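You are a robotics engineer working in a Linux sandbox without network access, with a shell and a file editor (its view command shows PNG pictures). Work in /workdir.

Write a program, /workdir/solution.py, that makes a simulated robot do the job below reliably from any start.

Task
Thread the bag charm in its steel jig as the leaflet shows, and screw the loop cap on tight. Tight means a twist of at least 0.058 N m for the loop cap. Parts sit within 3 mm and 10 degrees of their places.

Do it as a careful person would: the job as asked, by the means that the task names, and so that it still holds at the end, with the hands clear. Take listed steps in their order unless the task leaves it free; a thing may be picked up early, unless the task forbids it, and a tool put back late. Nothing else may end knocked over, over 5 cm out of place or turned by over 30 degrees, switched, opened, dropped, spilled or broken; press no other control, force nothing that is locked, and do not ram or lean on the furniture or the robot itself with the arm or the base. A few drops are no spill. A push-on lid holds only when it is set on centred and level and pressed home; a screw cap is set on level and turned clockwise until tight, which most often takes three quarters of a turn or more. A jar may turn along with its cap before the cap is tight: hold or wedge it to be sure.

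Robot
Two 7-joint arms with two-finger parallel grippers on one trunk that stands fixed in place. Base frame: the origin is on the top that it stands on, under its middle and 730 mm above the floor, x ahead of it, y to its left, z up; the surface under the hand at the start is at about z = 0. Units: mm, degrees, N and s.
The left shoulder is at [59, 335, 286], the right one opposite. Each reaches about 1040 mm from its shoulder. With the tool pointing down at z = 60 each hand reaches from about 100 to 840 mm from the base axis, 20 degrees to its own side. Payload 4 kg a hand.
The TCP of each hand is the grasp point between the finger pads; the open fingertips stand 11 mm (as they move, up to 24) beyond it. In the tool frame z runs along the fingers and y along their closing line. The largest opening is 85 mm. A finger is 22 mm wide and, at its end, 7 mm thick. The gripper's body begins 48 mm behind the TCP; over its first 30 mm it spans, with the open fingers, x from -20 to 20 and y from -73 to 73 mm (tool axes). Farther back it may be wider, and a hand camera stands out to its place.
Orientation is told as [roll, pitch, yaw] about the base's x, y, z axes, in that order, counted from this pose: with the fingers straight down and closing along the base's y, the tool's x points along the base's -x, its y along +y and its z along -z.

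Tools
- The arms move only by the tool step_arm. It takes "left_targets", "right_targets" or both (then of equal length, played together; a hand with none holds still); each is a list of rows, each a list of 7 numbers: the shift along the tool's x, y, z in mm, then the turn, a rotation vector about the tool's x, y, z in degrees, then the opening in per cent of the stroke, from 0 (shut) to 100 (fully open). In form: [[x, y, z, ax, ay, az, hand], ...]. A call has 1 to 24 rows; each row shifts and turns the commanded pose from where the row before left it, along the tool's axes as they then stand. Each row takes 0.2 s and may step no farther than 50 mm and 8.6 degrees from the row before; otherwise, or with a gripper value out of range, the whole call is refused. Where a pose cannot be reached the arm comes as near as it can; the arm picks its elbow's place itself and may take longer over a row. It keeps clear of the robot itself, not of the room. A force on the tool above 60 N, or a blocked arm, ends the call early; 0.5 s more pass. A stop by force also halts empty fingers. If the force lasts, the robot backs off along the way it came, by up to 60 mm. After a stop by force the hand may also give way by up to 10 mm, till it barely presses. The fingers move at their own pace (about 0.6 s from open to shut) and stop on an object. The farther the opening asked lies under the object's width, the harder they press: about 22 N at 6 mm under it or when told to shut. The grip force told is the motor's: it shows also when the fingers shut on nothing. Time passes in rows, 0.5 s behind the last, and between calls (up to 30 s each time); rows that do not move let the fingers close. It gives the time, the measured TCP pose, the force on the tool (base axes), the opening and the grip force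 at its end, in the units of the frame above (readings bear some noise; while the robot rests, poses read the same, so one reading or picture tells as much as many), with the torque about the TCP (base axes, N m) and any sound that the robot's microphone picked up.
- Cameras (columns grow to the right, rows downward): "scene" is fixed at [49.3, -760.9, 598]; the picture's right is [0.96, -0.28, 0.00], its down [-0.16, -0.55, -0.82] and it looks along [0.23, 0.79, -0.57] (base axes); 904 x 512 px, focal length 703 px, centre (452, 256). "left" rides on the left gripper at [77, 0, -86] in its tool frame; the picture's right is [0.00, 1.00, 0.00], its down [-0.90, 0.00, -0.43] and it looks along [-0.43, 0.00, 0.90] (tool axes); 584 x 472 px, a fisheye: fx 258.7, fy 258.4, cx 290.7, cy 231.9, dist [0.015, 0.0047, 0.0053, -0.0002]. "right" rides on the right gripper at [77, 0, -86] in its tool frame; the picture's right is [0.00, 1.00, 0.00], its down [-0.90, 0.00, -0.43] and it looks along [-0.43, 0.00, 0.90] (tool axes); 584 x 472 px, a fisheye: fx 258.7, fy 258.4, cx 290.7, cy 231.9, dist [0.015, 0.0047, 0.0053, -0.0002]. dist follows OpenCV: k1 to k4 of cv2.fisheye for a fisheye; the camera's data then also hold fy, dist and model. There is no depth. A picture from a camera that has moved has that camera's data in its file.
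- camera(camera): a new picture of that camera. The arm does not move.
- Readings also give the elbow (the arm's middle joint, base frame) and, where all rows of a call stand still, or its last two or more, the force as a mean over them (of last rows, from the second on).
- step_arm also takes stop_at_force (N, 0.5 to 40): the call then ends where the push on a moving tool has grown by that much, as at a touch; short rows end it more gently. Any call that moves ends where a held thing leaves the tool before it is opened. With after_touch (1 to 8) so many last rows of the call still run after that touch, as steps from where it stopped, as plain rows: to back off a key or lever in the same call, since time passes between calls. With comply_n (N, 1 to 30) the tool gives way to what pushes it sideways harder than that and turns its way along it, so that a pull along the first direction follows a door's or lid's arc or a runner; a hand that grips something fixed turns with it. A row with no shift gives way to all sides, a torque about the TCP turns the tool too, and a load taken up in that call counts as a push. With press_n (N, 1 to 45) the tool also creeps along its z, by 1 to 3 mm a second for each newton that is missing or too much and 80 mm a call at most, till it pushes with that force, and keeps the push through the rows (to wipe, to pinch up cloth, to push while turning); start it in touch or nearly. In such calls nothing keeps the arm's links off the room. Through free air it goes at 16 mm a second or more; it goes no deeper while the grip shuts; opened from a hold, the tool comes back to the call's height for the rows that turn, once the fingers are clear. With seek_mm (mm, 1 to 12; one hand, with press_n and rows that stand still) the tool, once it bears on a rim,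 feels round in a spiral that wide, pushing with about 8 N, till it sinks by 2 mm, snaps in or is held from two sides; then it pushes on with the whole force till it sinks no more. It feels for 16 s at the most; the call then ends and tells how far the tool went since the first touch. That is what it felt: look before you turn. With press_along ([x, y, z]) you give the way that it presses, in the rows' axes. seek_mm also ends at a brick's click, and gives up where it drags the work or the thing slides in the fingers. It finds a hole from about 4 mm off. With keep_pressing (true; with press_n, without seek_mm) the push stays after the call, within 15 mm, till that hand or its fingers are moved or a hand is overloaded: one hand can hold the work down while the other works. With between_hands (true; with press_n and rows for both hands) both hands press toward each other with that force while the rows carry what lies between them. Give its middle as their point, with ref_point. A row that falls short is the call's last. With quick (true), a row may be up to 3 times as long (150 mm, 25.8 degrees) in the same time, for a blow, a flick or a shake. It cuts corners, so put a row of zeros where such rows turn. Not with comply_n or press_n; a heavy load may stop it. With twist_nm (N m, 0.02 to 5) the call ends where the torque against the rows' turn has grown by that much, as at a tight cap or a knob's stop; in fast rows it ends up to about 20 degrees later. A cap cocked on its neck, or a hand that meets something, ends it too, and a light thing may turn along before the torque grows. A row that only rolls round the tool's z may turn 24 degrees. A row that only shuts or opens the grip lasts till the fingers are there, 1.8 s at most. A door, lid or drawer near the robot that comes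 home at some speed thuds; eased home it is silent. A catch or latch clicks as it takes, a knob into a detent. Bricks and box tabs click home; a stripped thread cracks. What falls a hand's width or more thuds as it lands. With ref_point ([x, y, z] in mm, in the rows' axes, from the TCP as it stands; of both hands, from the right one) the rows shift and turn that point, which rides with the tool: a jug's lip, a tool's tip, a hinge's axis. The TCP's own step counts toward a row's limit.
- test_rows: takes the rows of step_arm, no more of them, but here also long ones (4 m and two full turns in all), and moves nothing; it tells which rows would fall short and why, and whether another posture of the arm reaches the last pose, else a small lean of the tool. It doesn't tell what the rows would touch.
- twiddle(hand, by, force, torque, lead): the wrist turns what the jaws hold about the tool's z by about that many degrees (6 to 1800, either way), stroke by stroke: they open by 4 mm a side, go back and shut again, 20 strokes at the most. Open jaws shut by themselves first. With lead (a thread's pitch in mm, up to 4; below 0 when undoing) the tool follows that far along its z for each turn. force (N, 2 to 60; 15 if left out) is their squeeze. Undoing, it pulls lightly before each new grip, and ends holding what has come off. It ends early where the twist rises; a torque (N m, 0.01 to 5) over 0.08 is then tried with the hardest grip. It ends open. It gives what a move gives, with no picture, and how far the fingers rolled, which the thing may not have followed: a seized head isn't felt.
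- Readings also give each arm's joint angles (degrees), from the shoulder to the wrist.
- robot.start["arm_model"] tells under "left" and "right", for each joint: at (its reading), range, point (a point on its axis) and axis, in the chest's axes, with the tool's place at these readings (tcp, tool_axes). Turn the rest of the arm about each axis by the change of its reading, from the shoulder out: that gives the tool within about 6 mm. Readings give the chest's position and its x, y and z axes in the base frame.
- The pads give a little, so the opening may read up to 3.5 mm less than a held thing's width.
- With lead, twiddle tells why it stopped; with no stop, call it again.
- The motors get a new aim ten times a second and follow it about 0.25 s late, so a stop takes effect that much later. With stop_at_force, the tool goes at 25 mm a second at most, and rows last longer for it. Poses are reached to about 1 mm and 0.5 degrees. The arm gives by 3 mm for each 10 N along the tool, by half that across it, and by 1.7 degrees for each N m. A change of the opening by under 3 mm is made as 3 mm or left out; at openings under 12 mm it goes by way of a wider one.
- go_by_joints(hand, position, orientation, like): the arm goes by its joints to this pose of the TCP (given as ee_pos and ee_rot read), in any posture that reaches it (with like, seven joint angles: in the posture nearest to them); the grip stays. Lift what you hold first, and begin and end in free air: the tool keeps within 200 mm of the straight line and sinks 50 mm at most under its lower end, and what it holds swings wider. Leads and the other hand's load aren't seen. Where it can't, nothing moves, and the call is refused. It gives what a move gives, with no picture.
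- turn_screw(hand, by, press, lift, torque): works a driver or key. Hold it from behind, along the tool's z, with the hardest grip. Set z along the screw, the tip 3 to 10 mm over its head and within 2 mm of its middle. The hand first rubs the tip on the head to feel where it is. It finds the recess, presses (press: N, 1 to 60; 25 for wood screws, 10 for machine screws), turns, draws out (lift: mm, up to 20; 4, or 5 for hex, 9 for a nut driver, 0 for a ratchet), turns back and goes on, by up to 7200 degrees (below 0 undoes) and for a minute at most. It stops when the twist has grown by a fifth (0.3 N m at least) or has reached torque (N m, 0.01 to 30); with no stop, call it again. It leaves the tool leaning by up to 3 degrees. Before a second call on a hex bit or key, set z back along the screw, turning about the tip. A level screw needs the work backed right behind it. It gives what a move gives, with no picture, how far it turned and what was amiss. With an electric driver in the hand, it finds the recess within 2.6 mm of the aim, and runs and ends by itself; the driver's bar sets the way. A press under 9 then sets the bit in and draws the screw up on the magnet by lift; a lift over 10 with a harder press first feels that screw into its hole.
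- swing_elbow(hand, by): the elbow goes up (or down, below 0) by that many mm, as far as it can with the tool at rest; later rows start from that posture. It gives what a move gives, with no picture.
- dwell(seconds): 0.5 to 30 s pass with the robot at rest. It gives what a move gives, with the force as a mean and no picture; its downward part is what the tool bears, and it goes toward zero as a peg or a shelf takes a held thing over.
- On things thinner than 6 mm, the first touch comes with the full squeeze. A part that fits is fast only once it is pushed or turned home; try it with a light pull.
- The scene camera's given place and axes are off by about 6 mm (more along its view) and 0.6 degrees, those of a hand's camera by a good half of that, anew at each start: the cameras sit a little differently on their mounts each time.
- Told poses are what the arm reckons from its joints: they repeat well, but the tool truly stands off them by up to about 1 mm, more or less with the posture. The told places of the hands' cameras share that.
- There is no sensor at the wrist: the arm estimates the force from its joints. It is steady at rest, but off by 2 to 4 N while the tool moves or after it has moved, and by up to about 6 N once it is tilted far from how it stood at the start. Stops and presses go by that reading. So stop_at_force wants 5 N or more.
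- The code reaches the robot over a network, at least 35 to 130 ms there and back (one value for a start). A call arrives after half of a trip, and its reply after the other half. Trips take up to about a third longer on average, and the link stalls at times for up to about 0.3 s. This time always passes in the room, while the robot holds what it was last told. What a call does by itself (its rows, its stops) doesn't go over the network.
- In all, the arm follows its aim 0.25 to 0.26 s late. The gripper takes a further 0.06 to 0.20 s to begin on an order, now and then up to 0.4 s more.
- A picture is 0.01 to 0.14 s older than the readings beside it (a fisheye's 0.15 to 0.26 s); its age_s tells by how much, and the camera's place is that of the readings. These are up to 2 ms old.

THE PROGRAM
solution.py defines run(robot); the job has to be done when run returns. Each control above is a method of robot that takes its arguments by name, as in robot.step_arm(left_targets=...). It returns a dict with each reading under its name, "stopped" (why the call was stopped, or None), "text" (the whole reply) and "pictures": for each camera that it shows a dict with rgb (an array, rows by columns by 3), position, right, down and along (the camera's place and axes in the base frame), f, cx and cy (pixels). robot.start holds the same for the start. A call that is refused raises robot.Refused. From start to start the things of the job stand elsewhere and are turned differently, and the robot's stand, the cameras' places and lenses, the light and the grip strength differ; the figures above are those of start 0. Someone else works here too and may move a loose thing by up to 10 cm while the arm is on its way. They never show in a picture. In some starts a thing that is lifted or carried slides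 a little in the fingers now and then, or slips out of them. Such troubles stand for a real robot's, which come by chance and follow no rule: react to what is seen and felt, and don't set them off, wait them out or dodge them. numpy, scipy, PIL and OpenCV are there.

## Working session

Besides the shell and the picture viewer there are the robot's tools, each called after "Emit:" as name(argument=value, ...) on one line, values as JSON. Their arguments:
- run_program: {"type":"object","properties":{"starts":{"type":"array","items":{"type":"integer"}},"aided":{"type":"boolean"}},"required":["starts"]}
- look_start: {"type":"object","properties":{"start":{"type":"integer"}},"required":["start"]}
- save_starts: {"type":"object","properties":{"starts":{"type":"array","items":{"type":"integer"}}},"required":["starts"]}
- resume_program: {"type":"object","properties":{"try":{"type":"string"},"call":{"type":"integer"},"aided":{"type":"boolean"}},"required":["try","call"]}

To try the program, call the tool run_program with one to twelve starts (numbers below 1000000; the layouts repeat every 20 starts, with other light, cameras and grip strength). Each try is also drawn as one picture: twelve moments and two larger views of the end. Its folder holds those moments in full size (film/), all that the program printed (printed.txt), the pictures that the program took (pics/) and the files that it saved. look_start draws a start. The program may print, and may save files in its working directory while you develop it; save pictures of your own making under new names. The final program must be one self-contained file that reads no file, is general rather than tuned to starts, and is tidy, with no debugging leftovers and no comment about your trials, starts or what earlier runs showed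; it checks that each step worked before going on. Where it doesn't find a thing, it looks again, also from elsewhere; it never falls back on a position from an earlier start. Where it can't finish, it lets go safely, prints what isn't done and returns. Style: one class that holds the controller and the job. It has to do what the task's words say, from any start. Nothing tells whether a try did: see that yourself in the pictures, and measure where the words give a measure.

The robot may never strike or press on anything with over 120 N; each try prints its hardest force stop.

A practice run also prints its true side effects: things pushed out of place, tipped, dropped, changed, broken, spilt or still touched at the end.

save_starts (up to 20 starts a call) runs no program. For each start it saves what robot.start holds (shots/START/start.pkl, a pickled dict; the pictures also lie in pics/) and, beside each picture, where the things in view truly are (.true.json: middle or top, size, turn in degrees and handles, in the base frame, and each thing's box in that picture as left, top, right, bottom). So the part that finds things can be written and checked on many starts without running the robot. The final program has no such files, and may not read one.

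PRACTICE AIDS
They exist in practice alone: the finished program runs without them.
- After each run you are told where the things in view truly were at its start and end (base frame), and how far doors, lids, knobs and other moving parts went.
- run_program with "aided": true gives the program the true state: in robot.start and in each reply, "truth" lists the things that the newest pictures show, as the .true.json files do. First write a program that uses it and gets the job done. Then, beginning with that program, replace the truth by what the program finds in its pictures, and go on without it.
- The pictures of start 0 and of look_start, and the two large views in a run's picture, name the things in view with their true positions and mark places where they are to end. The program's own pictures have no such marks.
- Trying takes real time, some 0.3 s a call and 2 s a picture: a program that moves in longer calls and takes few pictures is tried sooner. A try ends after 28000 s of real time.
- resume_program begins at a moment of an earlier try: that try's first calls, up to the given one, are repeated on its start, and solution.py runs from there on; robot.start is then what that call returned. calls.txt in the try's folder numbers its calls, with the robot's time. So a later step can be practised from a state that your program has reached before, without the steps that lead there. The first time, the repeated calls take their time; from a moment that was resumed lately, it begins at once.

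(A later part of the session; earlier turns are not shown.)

```bash
cd /workdir && cat src/21_fit.py src/22_find.py
```

```text
    # ------------------------------------------------------------------ outlines of things

    @staticmethod
    def strokes(points, faces=(0, 0), radius=0.0, dark=0.0, weight=1.0):
        """Rows (middle, direction, two face normals, radius, dark inside) for an edge through the points."""
        points = np.asarray(points, float)
        rows = np.zeros((len(points) - 1, 14))
        rows[:, :3], rows[:, 3:6] = (points[1:] + points[:-1]) / 2, np.diff(points, axis=0) * weight
        rows[:, 6:9], rows[:, 9:12] = faces
        rows[:, 12:] = radius, dark
        return rows

    @staticmethod
    def circle(radius, z, count=16):
        return turn(Z, np.linspace(0, 360, count + 1)) @ (radius, 0, z)

    @staticmethod
    def turned(rows, axes):
        return np.column_stack([(rows[:, :12].reshape(-1, 4, 3) @ axes.T).reshape(-1, 12), rows[:, 12:]])

    def tube(self, points, radius, **options):
        return np.concatenate([self.strokes(points[::way], radius=radius, **options) for way in (1, -1)])

    def rim(self, radius, z, face, slope=0.0, **options):
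        """A round edge between a face (None for the mantle) and a surface that leans by the slope."""
        rows = self.strokes(self.circle(radius, z, 20), **options)
        outward = unit(rows[:, :3] * (1, 1, 0))
        rows[:, 6:9], rows[:, 9:12] = outward if face is None else face, unit(outward + slope * Z)
        return rows

    def box(self, half, low, high, step, **options):
        rows = []
        corners = np.array([(1, -1, 0), (1, 1, 0), (-1, 1, 0), (-1, -1, 0)]) * (*half, 0)
        for first, last in zip(corners, np.roll(corners, -1, 0)):
            along = unit(last - first)
            edges = ((first + high * Z, last + high * Z, Z), (first + low * Z, last + low * Z, -Z),
                     (last + low * Z, last + high * Z, along))
            for start, end, face in edges[:3 if high > low else 1]:
                points = np.linspace(start, end, int(np.linalg.norm(end - start) / step) + 2)
                rows.append(self.strokes(points, (np.cross(along, Z), face), **options))
        return np.concatenate(rows)

    def outline(self, name):
        """The edges that a thing can show, in its own frame, with z along its hole."""
        if name == "jig":
            return np.concatenate([self.box((30, 40), BOARD[2], PLATE_TOP, 12),
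                                   self.box((9.5, 19.5), PLATE_TOP, JIG_TOP, 8),
                                   self.box((2.1, 11.7), JIG_TOP, JIG_TOP, 5)])
        if name == "rod":
            bare = np.outer(np.linspace(self.filled() + 1, BAR_LENGTH, 20), Z)
            below = self.rim(6, COLLAR_TOP, Z)
            if self.done[1:]:
                below = self.outline(self.done[-1])
                below[:, 2] += self.filled() - PARTS[self.done[-1]].height / 2
                below[:, 3:6] /= 4
            return np.concatenate([self.tube(bare, 1.6), self.rim(1.6, BAR_LENGTH, Z), below])
        if name == BAR:
            side = np.array([(0, 0, 0), (0, 4, 0), (0, 8, 0), (0, 11, 3), (0, 11, 9), (0, 11, 15), (0, 11, 21), (0, 7, 25)])
            rows = np.concatenate([self.outline("rod"), self.strokes(side), self.strokes(side * (1, -1, 1)),
                                   self.tube(np.outer((27, 31, 35), Z), 6)])
            rows[:, 2] -= BAR_LENGTH / 2
            return rows
        part = PARTS[name]
        radius, top = part.width / 2, part.height / 2
        hole = self.strokes(self.circle(2.7, top - 0.3, 12), (Z, Z), dark=1, weight=1.5)
        rows = [self.turned(hole, DOWN)] + [hole] * (part.shape != "cap")
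        if part.shape == "ball":
            spokes = Rotation.create_group("I").apply(unit((1, 0.3, 0.1)))
            rows += [self.strokes([-spoke / 2, spoke / 2], radius=radius) for spoke in spokes]
        elif part.shape == "disc":
            rows.append(self.tube(np.outer(np.linspace(-3, 3, 3), Z), radius))
            for end in (1, -1):
                rows += [self.rim(radius, end * (top - 2), None, end), self.rim(radius - 2, end * top, end * Z, end)]
        elif part.shape == "cube":
            rows.append(self.box((radius, radius), -top, top, 4))
            for line in LETTERS[part.letter]:
                drawn = self.tube([(radius, *point) for point in line], 0.7, faces=(X, X), dark=1)
                rows += [self.turned(drawn, axes) for axes in turn(Z, np.arange(0, 360, 90.0))]
        else:
            rows += [self.tube(np.outer(np.linspace(-6, 4, 5), Z), radius), self.rim(radius - 0.3, 5, Z),
                     self.rim(radius - 0.3, -top, -Z), self.tube(self.circle(5, 0)[:, [0, 2, 1]] + 11.5 * Z, 1.2)]
        return np.concatenate(rows)

    def evidence(self, outline, view, pos, axes, reach=0.6, behind_fingers=True):
        """For many poses, how plainly a picture shows each edge of an outline, and how much each counts."""
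        sight = unit(np.einsum("hi,hij->hj", view.eye - pos - axes @ outline[:, :3].mean(0), axes))
        across = np.cross(outline[:, 3:6], sight[:, None])
        length = np.sqrt(np.einsum("hni,hni->hn", across, across)) + 1e-9
        facing = np.maximum(sight @ outline[:, 6:9].T, sight @ outline[:, 9:12].T)
        weight = length * np.clip(1.8 * facing + ~outline[:, 6:9].any(1), 0, 1)
        tones = []
        for side in (-reach, reach):
            points = outline[:, :3] + across * ((outline[:, 12] + side) / length)[..., None]
            pixels = self.project(view, pos[:, None] + points @ np.swapaxes(axes, 1, 2))
            tones.append(self.sample(view.tones, pixels))
        step = (tones[1] - tones[0]) * np.float32([1, 2, 2])
        contrast = np.where(outline[:, 13] > 0, step[..., 0], np.sqrt(np.einsum("hni,hni->hn", step, step)) - 0.04)
        if behind_fingers:
            weight = weight * self.sample(view.clear, pixels)
        return np.arcsinh(contrast / 0.1), weight

    def match(self, outline, views, pos, axes, reach=0.6, **options):
        """For many poses, how well the pictures bear out an outline."""
        total = count = 0
        for view in views:
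            shown, weight = self.evidence(outline, view, pos, axes, reach, **options)
            total, count = total + (shown * weight).sum(1), count + weight.sum(1)
        return total / (count + 10)

    def search(self, score, pos, axes, shifts, turns, rounds=10, scale=1.0):
        """The best pose near the given ones: rounds of ever smaller random shifts and turns (as rows)."""
        pos, axes = np.reshape(pos, (-1, 3)), np.reshape(axes, (-1, 3, 3))
        for index in range(rounds):
            marks = np.concatenate([score(pos[i:i + 300], axes[i:i + 300], 0.5 + 0.7 * scale)
                                    for i in range(0, len(pos), 300)])
            kept = np.argsort(-marks)[:max(40 >> index, 3)]
            if index == rounds - 1:
                return Record(pos=pos[kept[0]], axes=axes[kept[0]], mark=marks[kept[0]])
            picks = np.resize(kept, max(600 >> index, 150))
            steps = scale * self.random.normal(size=(len(picks), len(shifts) + len(turns)))
            steps *= (self.random.random(steps.shape) < 0.45) & (np.arange(len(picks)) >= len(kept))[:, None]
            pos = pos[picks] + steps[:, :len(shifts)] @ shifts
            axes = turn(steps[:, len(shifts):] @ turns, 1.0) @ axes[picks]
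            scale *= 0.75

    @staticmethod
    def ways_up(part):
        """The axes with which a part can rest on a level floor, but for its yaw."""
        lying = list(turn(X, 90.0) @ turn(Z, np.arange(0, 360, 30.0)))
        return np.array({"cube": Rotation.create_group("O").as_matrix(), "ball": [np.eye(3), DOWN], "bar": lying[3::6] * 5 + [np.eye(3)],
                         "disc": [np.eye(3), DOWN] * 12 + lying, "cap": [np.eye(3), lying[0]] * 4 + lying}[part.shape])

    @staticmethod
    def bulk(name, thing):
        return thing.pos + PARTS[name].bulk * thing.axes[..., 2]

    @staticmethod
    def spine(name):
        """Points along a part's axis, in its own frame, that lie near all of it."""
        reach = max(PARTS[name].height / 2 - 8, 0)
        return np.outer(np.linspace(-reach, reach, int(reach / 7) + 1), Z)

    def fit_part(self, name, views, near):
        """The pose of a loose part whose bulk lies near a place."""
        part, outline, count = PARTS[name], self.outline(name), 12000 if name == BAR else 3000
        ways_up, lowest = self.ways_up(part), min(part.width, part.height) / 2

        def score(pos, axes, reach):
            up = abs(axes[:, 2])
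            level = {"cube": up.max(1), "ball": up[:, 2], "disc": up[:, 2]}.get(
                part.shape, np.maximum(up[:, 2], np.hypot(up[:, 0], up[:, 1])))
            skew = np.minimum(np.arccos(np.minimum(level, 1)), 0.15) * (name != BAR)
            sunk = np.maximum(self.floor(pos) + lowest - 1 - pos[:, 2], 0)
            return self.match(outline, views, pos, axes, reach) - 0.5 * skew - 0.1 * sunk

        pos = near + self.random.normal(size=(count, 3)) * 2.5
        axes = turn(Z, self.random.uniform(0, 360, count)) @ self.random.choice(ways_up, count)
        leaning = np.arange(count) % 4 == 0
        pos[:, 2] = self.floor(pos) + max(lowest, 5) + leaning * self.random.uniform(0, 6, count)
        swing = 120 / max(part.width, part.height)
        axes = turn(self.random.normal(size=(count, 3)) * (10 + 2.5 * swing) * leaning[:, None], 1.0) @ axes
        found = self.search(score, pos - part.bulk * axes[:, :, 2], axes, np.eye(3), np.eye(3) * (1 + swing), rounds=6)
        others = {"cube": found.axes @ ways_up}.get(part.shape, found.axes @ turn(Z, np.arange(0, 180, 10.0)))
        if part.shape in ("ball", "disc"):
            others = Rotation.random(1500, random_state=self.random).as_matrix()
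        places = found.pos + np.outer(np.arange(-21, 22, 1.5) if name == BAR else 0, found.axes[:, 2])
        pos, axes = zip(*product(places, [found.axes, *others, np.eye(3)]))
        found = self.search(score, pos, axes, np.eye(3), found.axes.T * [[1 + swing], [1 + swing], [10]], scale=0.5)
        upright = abs(found.axes[2, 2])
        resting = self.floor(found.pos) + (part.height if upright > 0.9 else part.width) / 2
        if abs(found.pos[2] - resting) < 2 and (upright > 0.99 or upright < 0.1) and name != BAR:
            found.pos[2] = resting
        return found

    def refit(self, name, views, guess, shifts, turns, count=600, **options):
        """The pose that the pictures show near a guess; shifts and turns (as rows) are its usual errors."""
        outline, shifts, turns = self.outline(name), np.array(shifts), np.array(turns)
        per_shift, per_turn = np.linalg.pinv(shifts), np.linalg.pinv(turns)

        def score(pos, axes, reach):
            spin = np.degrees(np.cross(guess.axes.T, np.swapaxes(axes, 1, 2)).sum(1) / 2)
            error = np.hstack([(pos - guess.pos) @ per_shift, spin @ per_turn])
            return self.match(outline, views, pos, axes, reach, **options) - 0.03 * np.log1p(error ** 2).sum(1)

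        pos = guess.pos + 2 * self.random.normal(size=(count, len(shifts))) @ shifts
        axes = turn(2 * self.random.normal(size=(count, len(turns))) @ turns, 1.0) @ guess.axes
        return self.search(score, pos, axes, shifts, turns, rounds=9, scale=0.8)

    # ------------------------------------------------------------------ finding things

    def find_board(self, view):
        """The dark rectangle of the board's size in a picture, or None."""
        cell = 2.5
        grid = np.stack(np.meshgrid(np.arange(40, 700, cell), np.arange(-500, 500, cell), BOARD[2]), -1)[:, :, 0]
        pixels = self.project(view, grid)
        light, seen = self.sample(view.tones, pixels)[..., 0], self.sample(view.clear, pixels) > 0.9
        best, least = None, 45.0
        for darker in (0.3, 0.45, 0.6, 0.8):
            dark = np.uint8(seen & (light < np.percentile(light[seen], 60) - darker))
            dark = cv2.morphologyEx(dark, cv2.MORPH_OPEN, np.ones((9, 9)))
            for outline in cv2.findContours(dark, cv2.RETR_EXTERNAL, cv2.CHAIN_APPROX_SIMPLE)[0]:
                middle, size, yaw = cv2.minAreaRect(outline)
                yaw = (yaw + 90 * (size[0] > size[1]) + 90) % 180 - 90
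                misfit = abs(np.sort(size) * cell - 2 * BOARD[:2]).sum()
                if misfit < least:
                    best, least = Record(pos=np.array([*grid[0, 0, :2] + cell * np.array(middle), 0]),
                                         axes=turn(Z, yaw)), misfit
        return best

    def find_leaflet(self, views):
        """The leaning plane behind the board on which the pictures agree best."""
        sheet = np.stack(np.meshgrid(0.0, np.arange(-170, 170, 2.5), np.arange(15, 200, 2.5)), -1)[:, 0]

        def agreement(leaflet):
            prints = []
            for view in views:
                pixels = self.project(view, leaflet.pos + sheet @ leaflet.axes.T)
                detail = ndimage.gaussian_laplace(self.sample(view.tones, pixels)[..., 0], 2.5)
                prints.append(np.tanh(100 * detail) * ndimage.minimum_filter(self.sample(view.clear, pixels), 15))
            return (np.sum(prints, 0) ** 2).sum() - np.square(prints).sum()

        self.leaflet = max((Record(pos=self.board.pos + self.board.axes[:, 0] * x,
                                   axes=self.board.axes @ turn(Z, yaw) @ turn(Y, 26.5))
                            for x in range(125, 200, 4) for yaw in np.arange(-12, 12.1, 2)), key=agreement)

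    def find_jig(self, views, guess):
        """Finds the jig near a guess, or else wherever it may have been moved, and with it the bar that it holds."""
        found = self.refit("jig", views, guess, [2 * X, 2 * Y], [3 * Z])
        if found.mark < 0.8:
            found = self.search(partial(self.match, self.outline("jig"), views),
                                guess.pos + self.random.uniform(-105, 105, (20000, 3)) * (1, 1, 0),
                                guess.axes @ turn(Z, self.random.uniform(-35, 35, 20000)),
                                np.array([X, Y]), np.array([1.5 * Z]), scale=3)
        if found.mark < 0.7:
            raise Lost("the jig does not stand on the work board")
        self.jig = found
        if BAR in self.done:
            self.bar = self.bar_in_jig()

    def lay_out_map(self):
        """A grid on the table and the board, over all the room where parts may lie."""
        local = np.stack(np.meshgrid(np.arange(-420, 260, CELL), np.arange(-500, 500, CELL), 0.0), -1)[:, :, 0]
        grid = self.board.pos + local @ self.board.axes.T
        grid[..., 2] = self.floor(grid)
        self.map = Record(grid=grid, seen=0.0, marks=dict.fromkeys(HUES, 0.0))

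    def learn_table(self, hand, views):
        """Takes the table's hue in a hand's pictures as that camera's white."""
        grid = self.map.grid
        table = grid[(grid[..., 2] == 0) & (np.linalg.norm(grid - self.board.pos, axis=-1) < 260)][None, ::5]
        hues = [self.sample(view.tones, pixels)[self.sample(view.clear, pixels) > 0.9]
                for view in views for pixels in [self.project(view, table)]]
        self.table_hue[hand] = np.median(np.concatenate(hues), 0)[1:]

    def likeness(self, colour, hand, tones):
        """How near the tones come to a colour, from zero to one."""
        hue, hues = np.array(HUES[colour]), tones[..., 1:] - self.table_hue[hand]
        if colour == "aluminium":
            return np.exp(-(np.linalg.norm(hues - hue, axis=-1) / 0.13) ** 4)
        strength = np.clip(hues @ hue / (hue @ hue), 0.8, 1.2)
        off = np.linalg.norm(hues - strength[..., None] * hue, axis=-1) / (0.04 + 0.12 * np.linalg.norm(hue))
        return np.exp(-off ** 2)

    def remember(self, view):
        """Enters a picture in the map: blobs of each colour, and for grey parts their dark hole."""
        grid = self.map.grid
        pixels, sight = self.project(view, grid + 11 * Z), view.eye - grid
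        tones, weight = self.sample(view.tones, pixels), ndimage.minimum_filter(self.sample(view.clear, pixels), 7)
        weight *= np.minimum(250 ** 2 * sight[..., 2] / np.linalg.norm(sight, axis=-1) ** 3, 1) ** 2
        self.map.seen += weight * (1 - self.map.seen / 2)
        for colour, marks in self.map.marks.items():
            if colour == "aluminium":
                light = self.sample(view.tones, self.project(view, grid + 13 * Z))[..., 0]
                lines = np.ones((1, 5)), np.ones((5, 1)), np.eye(5), np.eye(5)[::-1]
                around = np.min([cv2.morphologyEx(light, cv2.MORPH_CLOSE, np.uint8(line)) for line in lines], 0)
                alike = cv2.GaussianBlur(np.minimum(around - light, 0.4), (0, 0), 1.2) / 0.2
                alike *= self.likeness(colour, view.hand, cv2.blur(tones, (7, 7)))
            else:
                alike = self.likeness(colour, view.hand, tones)
                alike = 1.5 * (cv2.GaussianBlur(alike, (0, 0), 2) - cv2.GaussianBlur(alike, (0, 0), 7))
            self.map.marks[colour] = marks + weight * (np.sqrt(np.maximum(alike, 0)) - marks / 2)

    def fade_map(self, kept):
        self.map.seen *= kept
        for marks in self.map.marks.values():
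            marks *= kept

    def forget(self, place):
        """Clears the map where a part has been taken up or laid down."""
        self.fade_map(np.linalg.norm((self.map.grid - place)[..., :2], axis=-1) > 18)

    def renew_map(self):
        views = self.look_around()
        self.find_jig(views, self.jig)
        self.fade_map(0.1)
        for view in views:
            self.remember(view)

    def spots(self, colour):
        """The places where the map shows a loose part of a colour, the likeliest first."""
        marks = (self.map.marks[colour] / (self.map.seen + 0.05)) ** 2
        peaks = (marks == ndimage.maximum_filter(marks, 11)) & (marks > 0.05)
        places, marks = self.map.grid[peaks] + 8 * Z, marks[peaks]
        behind = (places - self.leaflet.pos) @ frame(Z, self.leaflet.axes[:, 0])
        marks *= (places[:, 0] > -20) & ((behind[:, 0] < 0) | (abs(behind[:, 1]) > 270))
        marks *= self.distances(places, self.fixtures()).min(1) > 0
        fittings = [(self.jig.pos, (34, 44), 0.15), (self.on_board(HOLDER_AT), (14, 23), 0.15)]
        for middle, reach, share in fittings + [(self.on_board((x, y, 0)), (4, 4), 0.3) for x, y in PINS]:
            marks *= np.where((abs((places - middle) @ self.board.axes)[:, :2] < reach).all(1), share, 1)
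        return [Record(pos=places[i], mark=marks[i]) for i in np.argsort(-marks) if marks[i] > 0.05]

    def look_around(self):
        """Pictures of the whole work area by both hands, from different heights and sides."""
        return [view for hand in HANDS for x, y, distance, (ahead, aside) in (
                    (50, 200, 320, (1, 0)), (-40, 240, 250, (0, -1)), (-50, 0, 230, (0, 1)), (-150, 150, 310, (-1, 0)))
                for view in self.look(hand, self.on_board((x, y * SIDE[hand], 0)), Z, distance,
                                      (ahead, aside * SIDE[hand], 0))]

    def look_closely(self, hand, place):
        """Pictures of a place from three sides, which also go into the map and the lens's fit."""
        first = self.random.uniform(-15, 15) + 180 * (place[0] > 250)
        views = [view for way in turn(Z, first + np.array([-120, 0, 120]))
                 for view in self.look(hand, place, way @ (0.6, 0, 0.8), 150)]
        for view in views:
            self.refine_lens(hand, [view])
            self.remember(view)
        return views

    def shows(self, name, views, found):
        """Whether a fitted outline is plain to see, and filled with the part's colour."""
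        inside = self.bulk(name, found) + 5 * Rotation.create_group("I").apply(unit((1, 0.3, 0.1)))[None]
        alike = [self.likeness(PARTS[name].colour, view.hand, self.sample(view.tones, self.project(view, inside)))
                 for view in views]
        found.alike = np.mean(alike)
        return found.mark > 0.85 * PARTS[name].contrast and np.mean(alike) > 0.1

    def likeliest_place(self, name, least, tried):
        """The best spot on the map for a part that has not been tried yet, or None."""
        def promise(spot):
            known = {other for other, place in self.last_seen.items() if np.linalg.norm(spot.pos - place) < 15}
            return spot.mark * (3 if name in known else 1 if known.isdisjoint(LOOK_ALIKES.get(name, [])) else 0.3)

        spots = [spot for spot in self.spots(PARTS[name].colour)
                 if promise(spot) > least and all(np.linalg.norm(spot.pos - place) > 10 for place in tried)]
        return max(spots, key=promise).pos if spots else None

    def locate(self, name):
        """The pose of a loose part, and the hand that has seen it."""
        for least in (0.25, 0.12, 0.05):
            tried = []
            while len(tried) < 6 and (place := self.likeliest_place(name, least, tried)) is not None:
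                tried.append(place)
                hand = "left" if place[1] > 0 else "right"
                views = self.look_closely(hand, place)
                near = [spot.pos for spot in self.spots(PARTS[name].colour) if np.linalg.norm(spot.pos - place) < 15]
                if near and len(views) > 1:
                    fits = {kind: self.fit_part(kind, views, near[0]) for kind in [name] + LOOK_ALIKES.get(name, [])}
                    kind = max(fits, key=lambda kind: fits[kind].mark / PARTS[kind].contrast)
                    if self.shows(kind, views, fits[kind]):
                        self.last_seen[kind] = self.bulk(kind, fits[kind])
                        if kind == name:
                            return fits[kind], hand
            self.renew_map()
        raise Lost(f"the {name} is nowhere to be seen")
```

```bash
cd /workdir && cat src/30_plan.py src/50_run.py src/dev.py; cat mk.sh mk_exp.py ed.py
```

```text
    # ------------------------------------------------------------------ planning grasps

    def floor(self, pos):
        """The height of what a part at this place lies on."""
        on_board = (abs((pos - self.board.pos) @ self.board.axes)[..., :2] < BOARD[:2]).all(-1)
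        on_plate = (abs((pos - self.jig.pos) @ self.jig.axes)[..., :2] < (30, 40)).all(-1)
        return np.where(on_plate, PLATE_TOP, np.where(on_board, BOARD[2], 0.0))

    def clutter(self, name=None, thing=None):
        """The places of all loose parts on the map, but for the given one."""
        places = np.array([spot.pos for colour in HUES for spot in self.spots(colour) if spot.mark > 0.2] + [-1000 * Z])
        return places[cdist(places, thing.pos + self.spine(name) @ thing.axes.T).min(1) > 13] if thing else places

    def closing_lines(self, part, thing):
        """The lines along which the fingers can close on a part, each with the part's width there."""
        axis = thing.axes[:, 2]
        if part.shape == "cube":
            lines = [sign * thing.axes[:, i] for i in (0, 1) for sign in (1, -1) if abs(thing.axes[2, i]) < 0.75]
        elif abs(axis[2]) > 0.97:
            lines = (thing.axes @ turn(Z, np.arange(0, 360, 15.0)))[:, :, 0]
        else:
            lines = turn(axis, np.array([0, 180, 20, -20, 160, 200.0])) @ unit(np.cross(axis, Z))
        by_its_ends = part.shape not in ("cap", "bar") and abs(axis[2]) < 0.5
        return [(line, part.width) for line in lines] + [(axis, part.height), (-axis, part.height)] * int(by_its_ends)

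    def grasps(self, name, thing):
        """The ways to take a part with the fingers clear of all else; seat is the part's place in the tool."""
        part, found = PARTS[name], []
        rise = min(thing.pos[2] - self.floor(thing.pos), 9.0) - 1.5
        for line, width in self.closing_lines(part, thing):
            plumb = unit(line * line[2] - Z)
            for pitch in (0.0, 7.0, -7.0, 15.0, -15.0, 30.0, -30.0, 45.0, -45.0, 55.0, -55.0):
                axes = frame(plumb, np.cross(line, plumb)) @ turn(Y, pitch)
                sin, cos = np.sin(np.radians(abs(pitch))), np.cos(np.radians(pitch))
                for less, aside, spare in product((0.0, 1.5, 3.0), (0.0, 7.0, 17.0 if pitch else -7.0), (16.0, 6.0)):
                    inward = 6 * max(1 - abs(pitch) / 45, 0) + aside
                    depth = (rise - less - inward * sin) / (sin + cos)
                    across = (PAD_HALF - depth - inward) * -np.sign(axes[2, 0]) if pitch else aside
                    seat = np.array([across, 0.0, PAD_END - depth])
                    cost = abs(pitch) / 20 + less / 1.5 + abs(aside) / 7 + (16 - spare) / 8 + 6 * abs(line[2])
                    if depth < (2.5 if part.shape == "ball" else 1.0) or pitch and aside:
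                        cost += SHAKY + 3 * (8 - depth)
                    if cost < SHAKY or abs(pitch) > 20 and depth > -7:
                        found.append(Record(pos=thing.pos - axes @ seat, axes=axes, seat=seat, cost=cost,
                                            width=width, gap=width + spare))
        balls = {(width, gap): np.concatenate([self.finger_balls(gap + 1), self.finger_balls(width)])
                 for width, gap in {(grasp.width, grasp.gap) for grasp in found}}
        swept = np.concatenate([self.carried(balls[grasp.width, grasp.gap], grasp.pos, grasp.axes) for grasp in found])
        room = self.clearance(HANDS[0], swept)[:, :-1].min(1)
        loose = np.min([(np.linalg.norm(swept[..., :3] - place, axis=2) - swept[..., 3]).min(1)
                        for place in self.clutter(name, thing)], 0)
        for grasp, distance in zip(found, loose):
            grasp.cost += max(15 - distance, 0) ** 2 / 4
        return [grasp for grasp, free in zip(found, room) if free > 1.1]

    def seat_on_bar(self, name):
        """Where the next part's middle belongs."""
        return self.jig.pos + Z * (SLOT_FLOOR + self.filled() * (name != BAR) + PARTS[name].height / 2)

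    @staticmethod
    def backward(axes):
        """The way that a tool has to step back, the more it leans, to see past its fingers what is under them."""
        return -axes[..., 2] * (1, 1, 0) * (1 - axes[..., 2, 2:] ** 2)

    def best_delivery(self, hand, name, held):
        """The cost and tool axes of the best way down the bar for a part with this pose in the tool."""
        part = PARTS[name]
        yaws = np.arange(0, 360, {"cube": 90.0, "bar": 180.0}.get(part.shape, 10.0))
        goals = self.jig.axes @ turn(Z, yaws)
        cost = {CAP: (((yaws - LOOP_YAW + 90) % 180 - 90) / 10) ** 2, BAR: yaws / 45}.get(name, 0 * yaws)
        if part.reversible:
            goals, cost = np.concatenate([goals, goals @ DOWN]), np.tile(cost, 2)
        axes = goals @ held.axes.T
        cost = np.minimum(cost, 1.5 * DETOUR) + (np.degrees(np.arccos(np.clip(-axes[:, 2, 2], -1, 1))) / 35) ** 2
        cost += 4 * np.maximum(0.7 - axes[:, 2] @ unit(LENS - held.pos), 0)
        axes, cost = axes[axes[:, 2, 2] < -0.3], cost[axes[:, 2, 2] < -0.3]
        if not len(axes):
            return np.inf, None
        above = self.jig.pos + (SLOT_FLOOR + BAR_LENGTH + 35) * Z
        for centre in (above + 30 * self.backward(axes), above, self.seat_on_bar(name)):
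            cost += self.rate_poses(hand, centre - axes @ held.pos, axes, part.width + 16, with_bar=False) / 3
        return cost.min(), axes[cost.argmin()]

    @staticmethod
    def detour(name, held):
        """The cost of laying a part down from this pose in the tool, upright or on its side, and taking it anew."""
        top = abs(held.axes[2, 2]) if PARTS[name].reversible else -held.axes[2, 2]
        lean = np.degrees(np.arccos(np.clip(top, -1, 1)))
        return min([steps * DETOUR + (tilt / 35) ** 2 for steps, tilt in ((1, lean), (2, lean - 90)) if tilt < 62],
                   default=4 * DETOUR)

    def plan_pick(self, name, thing, hands, whim):
        """The grasp that is best for both taking a part and threading it; whim varies the choice."""
        grasps, plans = self.grasps(name, thing), [Record(cost=np.inf)]
        pos, axes = np.array([grasp.pos for grasp in grasps]), np.array([grasp.axes for grasp in grasps])
        for hand in hands if grasps else ():
            reach = np.max([self.rate_poses(hand, place, axes, PARTS[name].width + 16, fingers=False)
                            for place in (pos, pos - 35 * axes[:, :, 2], pos + 25 * Z)], axis=0)
            onward = {}
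            for grasp, cost in zip(grasps, reach):
                if np.isfinite(cost):
                    held = Record(pos=grasp.seat, axes=grasp.axes.T @ thing.axes)
                    key = tuple(np.round(held.axes[:, 2] * 12))
                    if key not in onward:
                        onward[key] = min(self.best_delivery(hand, name, held)[0], self.detour(name, held))
                    cost += grasp.cost + onward[key] + whim * self.random.random()
                    plans.append(Record(**{**vars(grasp), "cost": cost}, hand=hand))
        return min(plans, key=lambda plan: plan.cost)

    def free_places(self, near):
        """Places with much room round them, on the table or on the board, the nearest first."""
        places = self.map.grid[::18, ::18].reshape(-1, 3)
        local = abs((places - self.board.pos) @ self.board.axes)[:, :2]
        free = (abs((local - BOARD[:2]).max(1)) > 32) & (local < (200, 290)).all(1)
        free &= self.distances(places + 50 * Z, self.obstacles(True)).min(1) > 49
        free &= cdist(places, self.clutter()).min(1) > 50
        return sorted(places[free], key=lambda place: np.linalg.norm(place - near))

    def plan_set_down(self, hand, name, held):
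        """Tool poses that lay a held part on a free place, upright or else handy for the next grasp; best first."""
        part, tips, options = PARTS[name], self.finger_balls(self.gap(hand)), []
        places = self.free_places(self.pose(hand)[0])[:30]
        yaws = np.arange(0, 90 if part.shape == "cube" else 360, 30.0)
        for way_up, yawed in product(np.unique(self.ways_up(part), axis=0), turn(Z, yaws)):
            goal = yawed @ way_up
            axes, top = goal @ held.axes.T, goal[:, 2] * (-1 if part.reversible and goal[2, 2] < -0.5 else 1)
            if axes[2, 2] < -0.42 and (top[2] > -0.5 or axes[2, 2] < -0.85):
                rest = (part.height if abs(top[2]) > 0.5 else max(part.width, 12)) / 2 + 0.5
                drop = max((tips[:, 3] - (tips[:, :3] - held.pos) @ axes[2]).max() + 1 - rest, 0)
                cost = (1 if name == BAR else -1) * DETOUR * top[2] + 3 * axes[2, 2] + drop / 5
                again = frame(-1.01 * Z - top, goal[:, 0] if abs(top[2]) > 0.5 else top)
                options += [(place + (rest + drop) * Z, axes, again, cost + rank / 15)
                            for rank, place in enumerate(places)]
        if options:
            middles, axes, again, cost = map(np.array, zip(*options))
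            pos = middles - axes @ held.pos
            cost += np.max([self.rate_poses(hand, place, axes, part.width + 16, fingers=False)
                            for place in (pos, pos - 35 * axes[:, :, 2], pos + 25 * Z)], axis=0)
            regrasps = [self.rate_poses(hand, middles - 20 * again[:, :, 2], again @ turn(Z, roll), 30, fingers=False)
                        for roll in (0.0, 180.0)]
            cost += np.minimum(np.minimum(*regrasps), 2 * DETOUR)
            for point in self.spine(name):
                places = middles + axes @ held.axes @ point
                crowded = cdist(places, self.clutter()).min(1) < 28
                crowded |= self.distances(places + 20 * Z, self.obstacles(True)).min(1) < 24
                cost += DETOUR * (crowded | (self.floor(places) != self.floor(middles)))
            yield from ((pos[i], axes[i]) for i in np.argsort(cost)[:30:3] if np.isfinite(cost[i]))

    def room_beside(self, points, floor):
        """How far points are from all that stands higher than a floor."""
        stands = [high[2] > floor for *_, high in self.obstacles(True)] + [True, True, False]
        balls = np.insert(np.reshape(points, (-1, 1, 3)), 3, 0, axis=2)
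        return self.clearance(HANDS[0], balls)[:, stands].min(1)

    def plan_nudge(self, name, thing):
        """The stroke of shut fingertips that best pushes a part out of a tight spot."""
        floor, middle = self.floor(thing.pos), self.bulk(name, thing) * (1, 1, 0)
        top, tips = 2 * thing.pos[2] - floor, self.finger_balls(3)
        leans, cants, rolls, heights = np.transpose(list(product(
            (0, 20, -12, -25), (0, 50, -50), (0, 180), (floor + 2, top - 3.7, top - 2.7))))
        clutter, strokes = self.clutter(name, thing), [Record(cost=np.inf)]
        for yawed in turn(Z, np.arange(0, 360, 15.0)):
            way = yawed[:, 1]
            path = middle + np.outer(np.linspace(0, 28, 8), way) + (floor + 4) * Z
            *room, overhead = self.room_beside([*path, path[-1] + 80 * Z], floor)
            if min(room) < min(room[0] - 0.5, 12):
                continue
            cost = max(26 - cdist(np.vstack([path, path - 22 * way]), clutter).min(), 0)
            cost += 6 * (self.floor(path[-1] + 12 * way) != floor) - min(room[-1], 30) / 3 - min(overhead, 110) / 10
            cost += abs(leans) / 15 + abs(cants) / 5 + (heights - floor) / 6
            axes = yawed @ turn(X, -leans) @ turn(Y, cants) @ turn(Z, rolls) @ DOWN
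            ends = heights + abs(axes[:, 2, :2]) @ (PAD_HALF, 8.5)
            starts = middle - 24 * way + np.outer(ends, Z) - PAD_END * axes[:, :, 2]
            swept = self.carried(tips, starts, axes)[..., None, :3] + np.outer(np.linspace(0, 38, 8), way)
            cost[(self.room_beside(swept, floor).reshape(len(axes), -1).min(1) < 0.7) | (ends > top + 1)] = np.inf
            for hand in HANDS:
                total = cost + np.max([self.rate_poses(hand, starts + by, axes, 3, fingers=False)
                                       for by in (0, 38 * way, 30 * Z)], axis=0)
                best = total.argmin()
                strokes.append(Record(hand=hand, pos=starts[best], axes=axes[best], way=38 * way, cost=total[best]))
        return min(strokes, key=lambda stroke: stroke.cost)


def run(robot):
    CharmJob(robot).work()


import contextlib, pickle, time, traceback


class Spy:
    def __init__(self, robot):
        self.r = robot; self.start = robot.start; self.Refused = robot.Refused; self.T = {}; self.n = 0; self.fresh = set()
        self.upd(robot.start); self.last = robot.start; self.cpu = time.process_time()

    def why(self, kw):
        j, h = self.job, kw['hand']; q0 = j.joints(h); g = j.gap(h)
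        B = j.arm_balls(h, np.linspace(q0, kw['like'], 60), np.concatenate([j.hand_balls(g), j.finger_balls(g)])); c = j.clearance(h, B)
        return 'stand %.0f column %.0f %.0f other %.0f' % (c[:, :6].min(), *c[:, -3:].min(0)) + ' %s %s %s' % (h, q0.round(), np.round(kw['like']))

    def upd(self, r):
        self.fresh = {t['name'] for t in r.get('truth') or []}
        for t in r.get('truth') or []: self.T[t['name']] = t

    def __getattr__(self, k):
        def call(**kw):
            cpu = time.process_time() - self.cpu
            try: r = getattr(self.r, k)(**kw)
            except self.Refused as e: print('   REFUSED', self.n, self.why(kw)); raise
            self.n += 1; self.upd(r)
            if k == 'go_by_joints':
                key = kw['hand'] + '_joint angles'; dq = abs(np.subtract(r[key], self.last[key])).max(); dt = r['time_s'] - self.last['time_s'] - cpu
                if dt > dq / 20 + 2.7: print('   SLOW', self.n, '%.0f deg %.1f s' % (dq, dt), 'cpu %.1f' % cpu, self.why(kw))
            if 'left_joint angles' in r: self.last = r; self.cpu = time.process_time()
            if k == 'camera': self.pic = r
            st = r.get('stopped')
            if st and 'as much as was asked' not in st: print('   STOP', self.n, k, st[:120])
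            if r.get('heard'): print('   HEARD', self.n, r['heard'])
            if k == 'twiddle' and st: print('   twiddle', self.n, [l for l in r['text'].splitlines() if not l.startswith(('left', 'right', 'chest', 'time'))], r[kw['hand'] + '_joint angles'])
            return r
        return call


class Dev(CharmJob):
    KEEP = True

    def log(self, *a):
        print('%d %.0f' % (self.robot.n, self.state['time_s']), *a)

    def tr(self, name):
        t = self.robot.T.get(name)
        if not t: return None, ''
        c = np.array(t['centre']); y = np.radians(t['yaw'])
        if name == CAP and t['tilt'] < 45: c = c - 6 * Z
        return c, '%sT yaw %d tilt %d' % ('' if name in self.robot.fresh else 'old', t['yaw'], t['tilt'])

    def desc(self, name, f):
        c, s = self.tr(name)
        if name == CAP and c is not None and abs(f.axes[2, 2]) < 0.7: c = c - 6 * f.axes[:, 2]
        return '%s m %.2f tilt %.0f yaw %.0f err %s %s' % (f.pos, getattr(f, 'mark', 0), np.degrees(np.arccos(np.clip(f.axes[2, 2], -1, 1))), heading(f.axes[:, 0]), None if c is None else f.pos - c, s)

    def snap(self, hand):
        v = super().snap(hand); v.n = self.robot.n
        if self.KEEP:
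            r = self.robot.pic; d = dict(r['pictures'][hand]); d['truth'] = r.get('truth'); d['cam'] = hand
            d['tag'] = [f.name for f in traceback.extract_stack() if f.name not in ('snap', 'look', '<listcomp>', 'wrapped')][-1]
            d['last'] = {k: x for k, x in self.state.items() if k not in ('pictures', 'truth')}
            d['job'] = {k: (vars(x) if isinstance(x, Record) else x) for k, x in vars(self).items() if k in ('lens', 'board', 'jig', 'bar', 'leaflet', 'table_hue', 'done', 'equations', 'aim', 'opening')}
            d['rgb'] = cv2.imencode('.png', np.asarray(d['rgb']))[1]
            pickle.dump(d, open(f'p{v.n:04d}_{d["tag"]}.pkl', 'wb'))
        return v

    def survey(self):
        super().survey(); self.log('survey board', self.board.pos, 'jig', self.jig.pos, '%.2f' % self.jig.mark, [self.lens[h][6:8] for h in HANDS])

    def fit_part(self, name, views, near):
        f = super().fit_part(name, views, near); self.log('  fit', name, [v.n for v in views], self.desc(name, f)); return f

    def shows(self, name, views, found):
        ok = super().shows(name, views, found)
        self.log('  shows', traceback.extract_stack()[-2].name, ok, 'col %.2f' % found.alike, self.desc(name, found) if len(views) == 1 or not ok else ''); return ok

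    def fit_bar(self, views, foot):
        f = super().fit_bar(views, foot); c, s = self.tr(BAR)
        self.log('  bar tip', (f.axes[:, 2] * 127)[:2], 'm %.2f' % f.mark, 'jig', self.jig.pos[:2], '%.1f' % heading(self.jig.axes[:, 0]), '%.2f' % self.jig.mark, c, s); return f

    def plan_pick(self, *a):
        t = time.time(); g = super().plan_pick(*a)
        self.log('  plan %.1f' % g.cost, *((g.hand, 'seat', g.seat, 'z', g.axes[:, 2], 'gap', g.gap) if np.isfinite(g.cost) else ()), '%.1fs' % (time.time() - t)); return g

    def fit_held(self, name, views, held):
        if self.KEEP: pickle.dump((name, [v.n for v in views], vars(held)), open(f'h{views[0].n:04d}.pkl', 'wb'))
        real, held = held, Record(**vars(held))
        try: return super().fit_held(name, views, real)
        finally:
            c, s = self.tr(name); p, A = self.pose(views[0].hand); p0, A0 = views[0].tool; f = self.lastfit
            self.log('  held', held.pos, '->', (f.pos - p0) @ A0, 'turn', Rotation.from_matrix(A0.T @ f.axes @ held.axes.T).as_rotvec(degrees=True), 'm %.2f' % f.mark, 'true', None if c is None else (c - p) @ A, s)

    def nudge(self, name, thing, stroke):
        super().nudge(name, thing, stroke); self.log('  NUDGE', thing.pos, self.tr(name))

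    def insert(self, hand, name, held):
        self.pecks = []
        try: return super().insert(hand, name, held)
        finally: self.log('  pecks', *self.pecks)

    peck_at = None

    def peck(self, hand, name, held, place, sinks):
        self.peck_at = self.mate * (1, 1, 0) + place * Z - self.aim[hand][1] @ held.pos
        try: return super().peck(hand, name, held, place, sinks)
        finally: self.peck_at = None

    def find_mate(self, *a):
        self.mate = super().find_mate(*a); return self.mate

    def keep_hold(self, hand):
        if self.peck_at is not None: self.pecks.append(self.pose(hand)[0] - self.peck_at)
        super().keep_hold(hand)

    def set_down(self, hand, name, *a):
        super().set_down(hand, name, *a); self.log('  SETDOWN', self.tr(name), self.aim[hand][1][:, 2])

    def see_cap(self, views):
        r = super().see_cap(views); self.log('  cap yaw %.0f lean %s' % r, self.tr(CAP), 'jig', self.jig.pos, self.tr('beading jig')); return r

    def refit(self, name, views, *a, **k):
        f = self.lastfit = super().refit(name, views, *a, **k)
        if traceback.extract_stack()[-2].name == 'pick': self.log('  hover', self.desc(name, f))
        return f

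    def feel(self, hand):
        r = super().feel(hand); self.log('  feel', hand, r[:3], r[5], self.gap(hand), self.pose(hand)[0]); return r

    def thread(self, name):
        self.log('==', name); super().thread(name)

    def tighten_cap(self, hand):
        self.log('== tighten', self.tr(CAP)); super().tighten_cap(hand); self.log('tight', self.tr(CAP))


def run(robot):
    np.set_printoptions(precision=1, suppress=True, linewidth=250)
    with open('log.txt', 'w', buffering=1) as f, contextlib.redirect_stdout(f):
        j = Dev(Spy(robot)); j.robot.job = j; t = time.process_time()
        try: j.work()
        except Exception: traceback.print_exc(file=f)
        j.log('END cpu %.0f' % (time.process_time() - t))
cd /workdir; cat src/[0-4]*.py src/dev.py > solution.py; python3 -m py_compile solution.py
import sys,glob,pickle,base64
run,call=sys.argv[1],int(sys.argv[2])
fs=[f for f in sorted(glob.glob(f'runs/{run}/p[0-9]*.pkl')) if int(f.split('/p')[-1][:4])<=call]
d=pickle.load(open(fs[-1],'rb'))['job']
src=''.join(open(f).read() for f in sorted(glob.glob('src/[0-4]*.py')))+open('src/dev.py').read()+'\n'+open('src/am.py').read()
src+=f'''
STATE={base64.b64encode(pickle.dumps(d))!r}
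def run(robot):
    import base64
    np.set_printoptions(precision=1, suppress=True, linewidth=250)
    with open('log.txt','w',buffering=1) as f, contextlib.redirect_stdout(f):
        robot.start=dict(robot.dwell(seconds=0.5)); robot.start['arm_model']=AM
        j=Dev(Spy(robot)); j.robot.job=j; j.robot.n={call}+1
        for k,x in pickle.loads(base64.b64decode(STATE)).items():
            if k not in ('aim','opening'): setattr(j,k,Record(**x) if k in ('board','jig','bar','leaflet') and x else x)
        j.opening={{h:(0.0 if j.state[h+'_grasp_force']>8 else min(j.gap(h),STROKE)) for h in HANDS}}
        j.lay_out_map()
        try: exp(j,j.robot)
        except Exception: traceback.print_exc(file=f)
def show(j,tag,h=None):
    T=j.robot.T
    j.log(tag,*[(n[:4],T[n]['centre'],T[n]['yaw'],T[n]['tilt']) for n in ('beading jig','charm bar','loop cap') if n in j.robot.fresh],*((j.pose(h)[0],j.state[h+'_ft_force'],j.state[h+'_ft_torque'][2],j.joints(h).round()) if h else ()))
'''+sys.stdin.read()
open('solution.py','w').write(src)

def sub(f,a,b,n=1):
    f='/workdir/src/'+f; s=open(f).read(); assert s.count(a)>=1,(f,a); open(f,'w').write(s.replace(a,b) if n==0 else s.replace(a,b,n))
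def between(f,a,b,new):
    f='/workdir/src/'+f; s=open(f).read(); i=s.index(a); k=s.index(b,i+1) if b else len(s); open(f,'w').write(s[:i]+new+s[k:])
H,M,S,F,D,P,J='00_head.py','10_motion.py','20_sight.py','21_fit.py','22_find.py','30_plan.py','40_job.py'
```

```bash
cd /workdir && sed -n '/== loop cap/,$p' runs/034_start46/log.txt | cut -c1-330 | head -50; echo; for d in runs/031_* runs/034_*; do echo -n "$d "; sed -n '/== loop cap/,/== tighten/p' $d/log.txt | grep -E "pecks|bar tip" | cut -c1-200 | awk '{ if ($3=="bar") printf "tip(%s %s %s) ", $5,$6,$7; else print }'; done
```

```text
335 775 == loop cap
344 794   fit loop cap [338, 341, 344] [ 321.2 -135.2   16. ] m 2.11 tilt 89 yaw 32 err [ 0.4 -0.3  0.1] T yaw 31 tilt 90
344 794   fit brass cube [338, 341, 344] [ 322.8 -137.9   16. ] m 1.06 tilt 90 yaw 30 err [  86.8 -178.9  -92. ] T yaw 1 tilt 0
344 794   shows locate True col 0.85 
344 794   plan 8.4 right seat [ 7.1  0.  20.1] z [-0.4  0.6 -0.7] gap 30.0 0.4s
345 799   plan 8.4 right seat [ 7.1  0.  20.1] z [-0.4  0.6 -0.7] gap 30.0 0.5s
349 805   hover [ 321.2 -135.1   16. ] m 2.00 tilt 89 yaw 32 err [ 0.3 -0.1  0.1] T yaw 31 tilt 90
361 826   bar tip [ 5.  -1.6] m 1.30 jig [236.   40.1] -0.2 1.48 [236.  41.  84.] T yaw -90 tilt 0
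361 826   held [ 7.2 -0.  19.9] -> [ 7.5  0.  20.1] turn [-0. -0.  0.] m 2.06 true [ 8.3  0.3 19. ] T yaw -13 tilt 1
372 840   bar tip [4.9 7.3] m 0.87 jig [236.5  40.3] -0.1 1.40 [236.  40. 110.] T yaw -90 tilt 1
372 840   held [10.7  0.  15.1] -> [10.1  0.  14.7] turn [0. 0. 0.] m 2.24 true [ 7.8  0.7 19.4] T yaw -13 tilt 1
392 863   bar tip [-0.9  4.9] m 0.94 jig [236.5  40.3] -0.1 1.40 [235.  41. 126.] T yaw -90 tilt 1
392 863   held [ 1.3 -0.  28.2] -> [-0.1 -0.  27.3] turn [ 0. -0. -0.] m 1.98 true [ 8.6  0.3 19.3] T yaw -13 tilt 1
429 921   pecks [-4.6  0.7 -5.8] [ 0.5  0.7 15.7] [-0.6 -0.7  0.1] [ 0.1 -1.2 -0.1] [-1.3  0.9  0.2] [-0.4  0.1 -0.8] [ 0.8 -0.1  0.1] [-1.1 -1.  -0.1] [0.1 1.7 0.3] [  1.1  -1.6 -12.6] [-1.1  0.8  0.1] [-0.5 -1.7 -0.3] [  1.3   0.9 -11.6] [  0.7   3.7 -11.2] [ 0.4 -2.1 -0.6] [-2.   2.7  0.8] [-2.3 -0.5  0. ]
   REFUSED 430 stand 97 column 79 136 other 34 right [  74.   36.    2.   69.    3.  111. -171.] [ 45.  55.   0.  87. -47.  65. 140.]
   STOP 432 go_by_joints stopped (right hand): the held thing left the tool; the commanded pose is now the measured one
loop cap: the right arm was stopped on its way (stopped (right hand): the held thing left the tool; the commanded pose is now the measured one)
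475 1058   fit loop cap [467, 471, 475] [187.5  36.8  18.7] m 1.21 tilt 90 yaw -33 err [ -24.8 -122.3   -0.3] T yaw 173 tilt 89
475 1058   fit brass cube [467, 471, 475] [187.8  28.4  16. ] m 0.88 tilt 90 yaw 75 err [-14.2 -79.6  -1. ] T yaw -18 tilt 89
475 1058   shows locate True col 0.83 
475 1058   plan 11.6 left seat [-6.8  0.  19.8] z [ 0.4  0.6 -0.7] gap 20.0 0.5s
476 1066   plan 12.0 left seat [-6.8  0.  19.8] z [ 0.4  0.6 -0.7] gap 20.0 0.4s
481 1079   hover [187.5  39.2  18.7] m 0.96 tilt 90 yaw -34 err [ -24.8 -119.8   -0.3] T yaw 173 tilt 89
loop cap: the fingers have not closed on it squarely
528 1206   fit loop cap [520, 524, 528] [172.5  40.1  16. ] m 1.14 tilt 90 yaw 151 err [-74.6 -92.6  -3. ] T yaw 145 tilt 89
528 1206   fit brass cube [520, 524, 528] [171.9  40.4  17.2] m 0.82 tilt 117 yaw 39 err [-50.1 -59.6   0.2] T yaw -68 tilt 89
528 1206   shows locate True col 0.83 
528 1206   plan 20.1 left seat [ 3.4  0.  20.4] z [ 0.1  0.2 -1. ] gap 30.0 0.5s
530 1216   plan 20.2 left seat [ 3.4  0.  20.4] z [ 0.1  0.2 -1. ] gap 30.0 0.5s
535 1224   hover [171.9  37.4  16. ] m 0.67 tilt 90 yaw 146 err [-74.8 -95.6  -3. ] T yaw 145 tilt 89
loop cap: it no longer lies where it was seen
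579 1345   fit loop cap [570, 574, 579] [171.3  38.4  16. ] m 1.05 tilt 89 yaw 161 err [-76.5 -94.   -2.9] T yaw 145 tilt 89
579 1345   fit brass cube [570, 574, 579] [172.8  39.8  17.2] m 0.74 tilt 106 yaw -106 err [-49.2 -60.2   0.2] T yaw -68 tilt 89
579 1345   shows locate True col 0.84 
579 1345   plan 21.3 left seat [ 5.7  0.  20.7] z [ 0.2  0.5 -0.9] gap 30.0 0.5s
581 1355   plan 7.5 right seat [ 7.1  0.  20.1] z [-0.3 -0.7 -0.7] gap 30.0 0.5s
586 1364   hover [175.1  38.4  16. ] m 1.02 tilt 89 yaw 161 err [-72.7 -94.   -2.9] T yaw 145 tilt 89
loop cap: it no longer lies where it was seen
628 1480   fit loop cap [620, 624, 628] [171.6  38.6  16. ] m 1.06 tilt 87 yaw -17 err [-76.2 -93.9  -2.7] T yaw 145 tilt 89
628 1480   fit brass cube [620, 624, 628] [174.6  38.   21.3] m 0.75 tilt 114 yaw -155 err [-47.4 -62.    4.3] T yaw -68 tilt 89
628 1480   shows locate True col 0.83 
628 1480   plan 21.1 left seat [-1.6  0.  19.6] z [ 0.   0.1 -1. ] gap 30.0 0.5s
630 1490   plan 7.7 right seat [ 7.1  0.  20.1] z [-0.3 -0.7 -0.7] gap 30.0 0.5s
641 1515   NUDGE [171.6  38.6  16. ] (array([260., 128.,  19.]), 'T yaw 122 tilt 89')
653 1541   fit loop cap [645, 649, 653] [161.7  72.6  16. ] m 1.01 tilt 90 yaw -96 err [-104.2  -54.6   -3. ] T yaw 122 tilt 89
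653 1541   fit brass cube [645, 649, 653] [159.2  71.1  16. ] m 0.77 tilt 90 yaw -59 err [-60.8 -33.9  -1. ] T yaw -68 tilt 89
653 1541   shows locate True col 0.91 
653 1541   plan 21.8 left seat [-7.   0.  18.5] z [ 0.  0. -1.] gap 30.0 0.6s
655 1551   plan 19.7 right seat [-7.   0.  18.5] z [ 0.  0. -1.] gap 30.0 0.6s
666 1576   NUDGE [161.7  72.6  16. ] (array([267., 116.,  19.]), 'T yaw 98 tilt 89')

runs/031_start21 tip([2.7 0.4] m) tip([2.8 0.4] m) 467 1168   pecks [ 4.7 -0.2 -0.3] [-0.7  0.2 -5. ]
runs/031_start24 tip([0.2 1.5] m) tip([-0.1 1.6] m) 947 2540   pecks [-3.8  2.8 -1.9] [ 0.1  0.3 -5.5]
runs/031_start25 tip([-0.2 -0.6] m) tip([ 0.3 -0.5]) 353 804   pecks [ 3.1 -4.  -1.7] [-0.5  0.2 -5.6]
runs/031_start26 runs/031_start27 tip([ 0.1 -0.2]) tip([ 0.9 -0.2]) 391 866   pecks [ 3.9 -2.6 -0.2] [ 0.3 -0.2 -5.2]
runs/031_start30 tip([-0.3 1.2] m) tip([-4.3 1.6] m) 321 668   pecks [-3.7  1.8 -0.2] [ 0.8 -0.  -5.2]
runs/031_start34 tip([-0. 0.] m) tip([ 0.5 -0.1]) 390 875   pecks [-1.1  4.4 -1.8] [ 0.   0.2 -5.4]
runs/031_start35 tip([-1. -2.2] m) tip([-1.2 -1.9] m) 444 1037   pecks [-4.1 -0.1 -0.6] [-0.2 -0.5 -5.4]
runs/031_start36 tip([-1. -1.9] m) tip([ 0. -0.9]) 382 970   pecks [-4.4  1.4 -0.5] [-0.2 -0.2  0. ] [ 0.6  1.5 -5.4]
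runs/031_start37 358 852   pecks
tip([-0.3 0.2] m) tip([0.7 0.5] m) 435 1032   pecks [-1.7 -3.7 -0.1] [0.6 0.2 0.1] [-0.6  0.2 -0.2] [ 0.5 -1.6  0.2] [-0.7  1.1 -5.2]
runs/031_start38 tip([ 1.5 -0.5]) tip([ 0.9 -0.5]) 424 982   pecks [-3.3  3.2 -1.5] [-0.3 -0.2 -5.3]
runs/031_start39 tip([-2.4 -4.4] m) tip([-2.2 -4.6] m) tip([-0.1 -0.8] m) 387 849   pecks [ 4.1 -1.8 -1.4] [ 0.8 -0.7 -0.3] [ 0.2  0.1 -0.2] [-1.1  0.2  0.2] [0.6 1.7 0.1] [ 0.1 -0.3 -5.6]
runs/034_start40 tip([-0.2 1.5] m) tip([-0.5 1.2] m) 363 805   pecks [-3.5  2.2 -1.4] [ 0.1 -0.2 -5.4]
runs/034_start41 tip([1.3 1. ]) tip([0.3 0.9] m) 503 1270   pecks [4.7 0.3 0. ] [ 0.1  0.1 -5.1]
runs/034_start42 tip([-0. -0.5] m) tip([ 0.8 -0.9]) 323 693   pecks [ 4.  -2.6 -1.3] [-0.3  0.1 -5.2]
runs/034_start43 tip([0.4 1. ]) tip([0.9 1.3] m) 529 1250   pecks [-3.3  2.7 -1.2] [ 0.6  0.4 -5.2]
runs/034_start44 tip([-0.2 1.9] m) tip([0.5 1.8] m) 320 704   pecks [-3.2  2.  -2. ] [ 0.9 -0.  -5.1]
runs/034_start45 tip([0.7 1.1] m) tip([0.9 1.1] m) 387 909   pecks [-3.4  2.2 -1.9] [-0.4 -0.1 -5.5]
runs/034_start46 tip([ 5. -1.6]) tip([4.9 7.3] m) tip([-0.9 4.9] m) 429 921   pecks [-4.6  0.7 -5.8] [ 0.5  0.7 15.7] [-0.6 -0.7  0.1] [ 0.1 -1.2 -0.1] [-1.3  0.9  0.2] [-0.4  0.1 -0.8] [ 0.8 -0.1  0.1] [-1.1 -1.  -0.1] [0.1 1.7 0.3] [  1.1  -1.6 -12.6] [-1.1  0.8  0.
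tip([-1.8 -4.8] m) 758 1795   pecks
tip([-0.9 -0.2] m) 827 2002   pecks
tip([-0.3 0.5] m) 1086 2704   pecks
runs/034_start47 tip([ 0.4 -0.3]) tip([ 0.5 -0.2]) 351 766   pecks [ 4.1 -1.8 -0.8] [-0.4 -0.1 -5.4]
runs/034_start48 tip([ 0.3 -1.2]) tip([ 0.5 -1.) 379 872   pecks [-4.   1.6 -0.1] [-0.6 -0.8 -5.4]
runs/034_start49 tip([5.3 0.6] m) tip([5.6 0.7] m) 438 1012   pecks [-1.1  4.1 -0.9] [ 0.5  0.4 -5.6]
runs/034_start50 tip([0.7 0.6] m) tip([1. 0.8] m) 569 1302   pecks [-4.2  1.8 -1.6] [ 0.2 -0.2 -5.8]
runs/034_start51 tip([3.3 0.7] m) tip([2.9 0.6] m) 353 828   pecks [-2.1  4.2 -1.1] [-0.3  0.2 -5.6]
```

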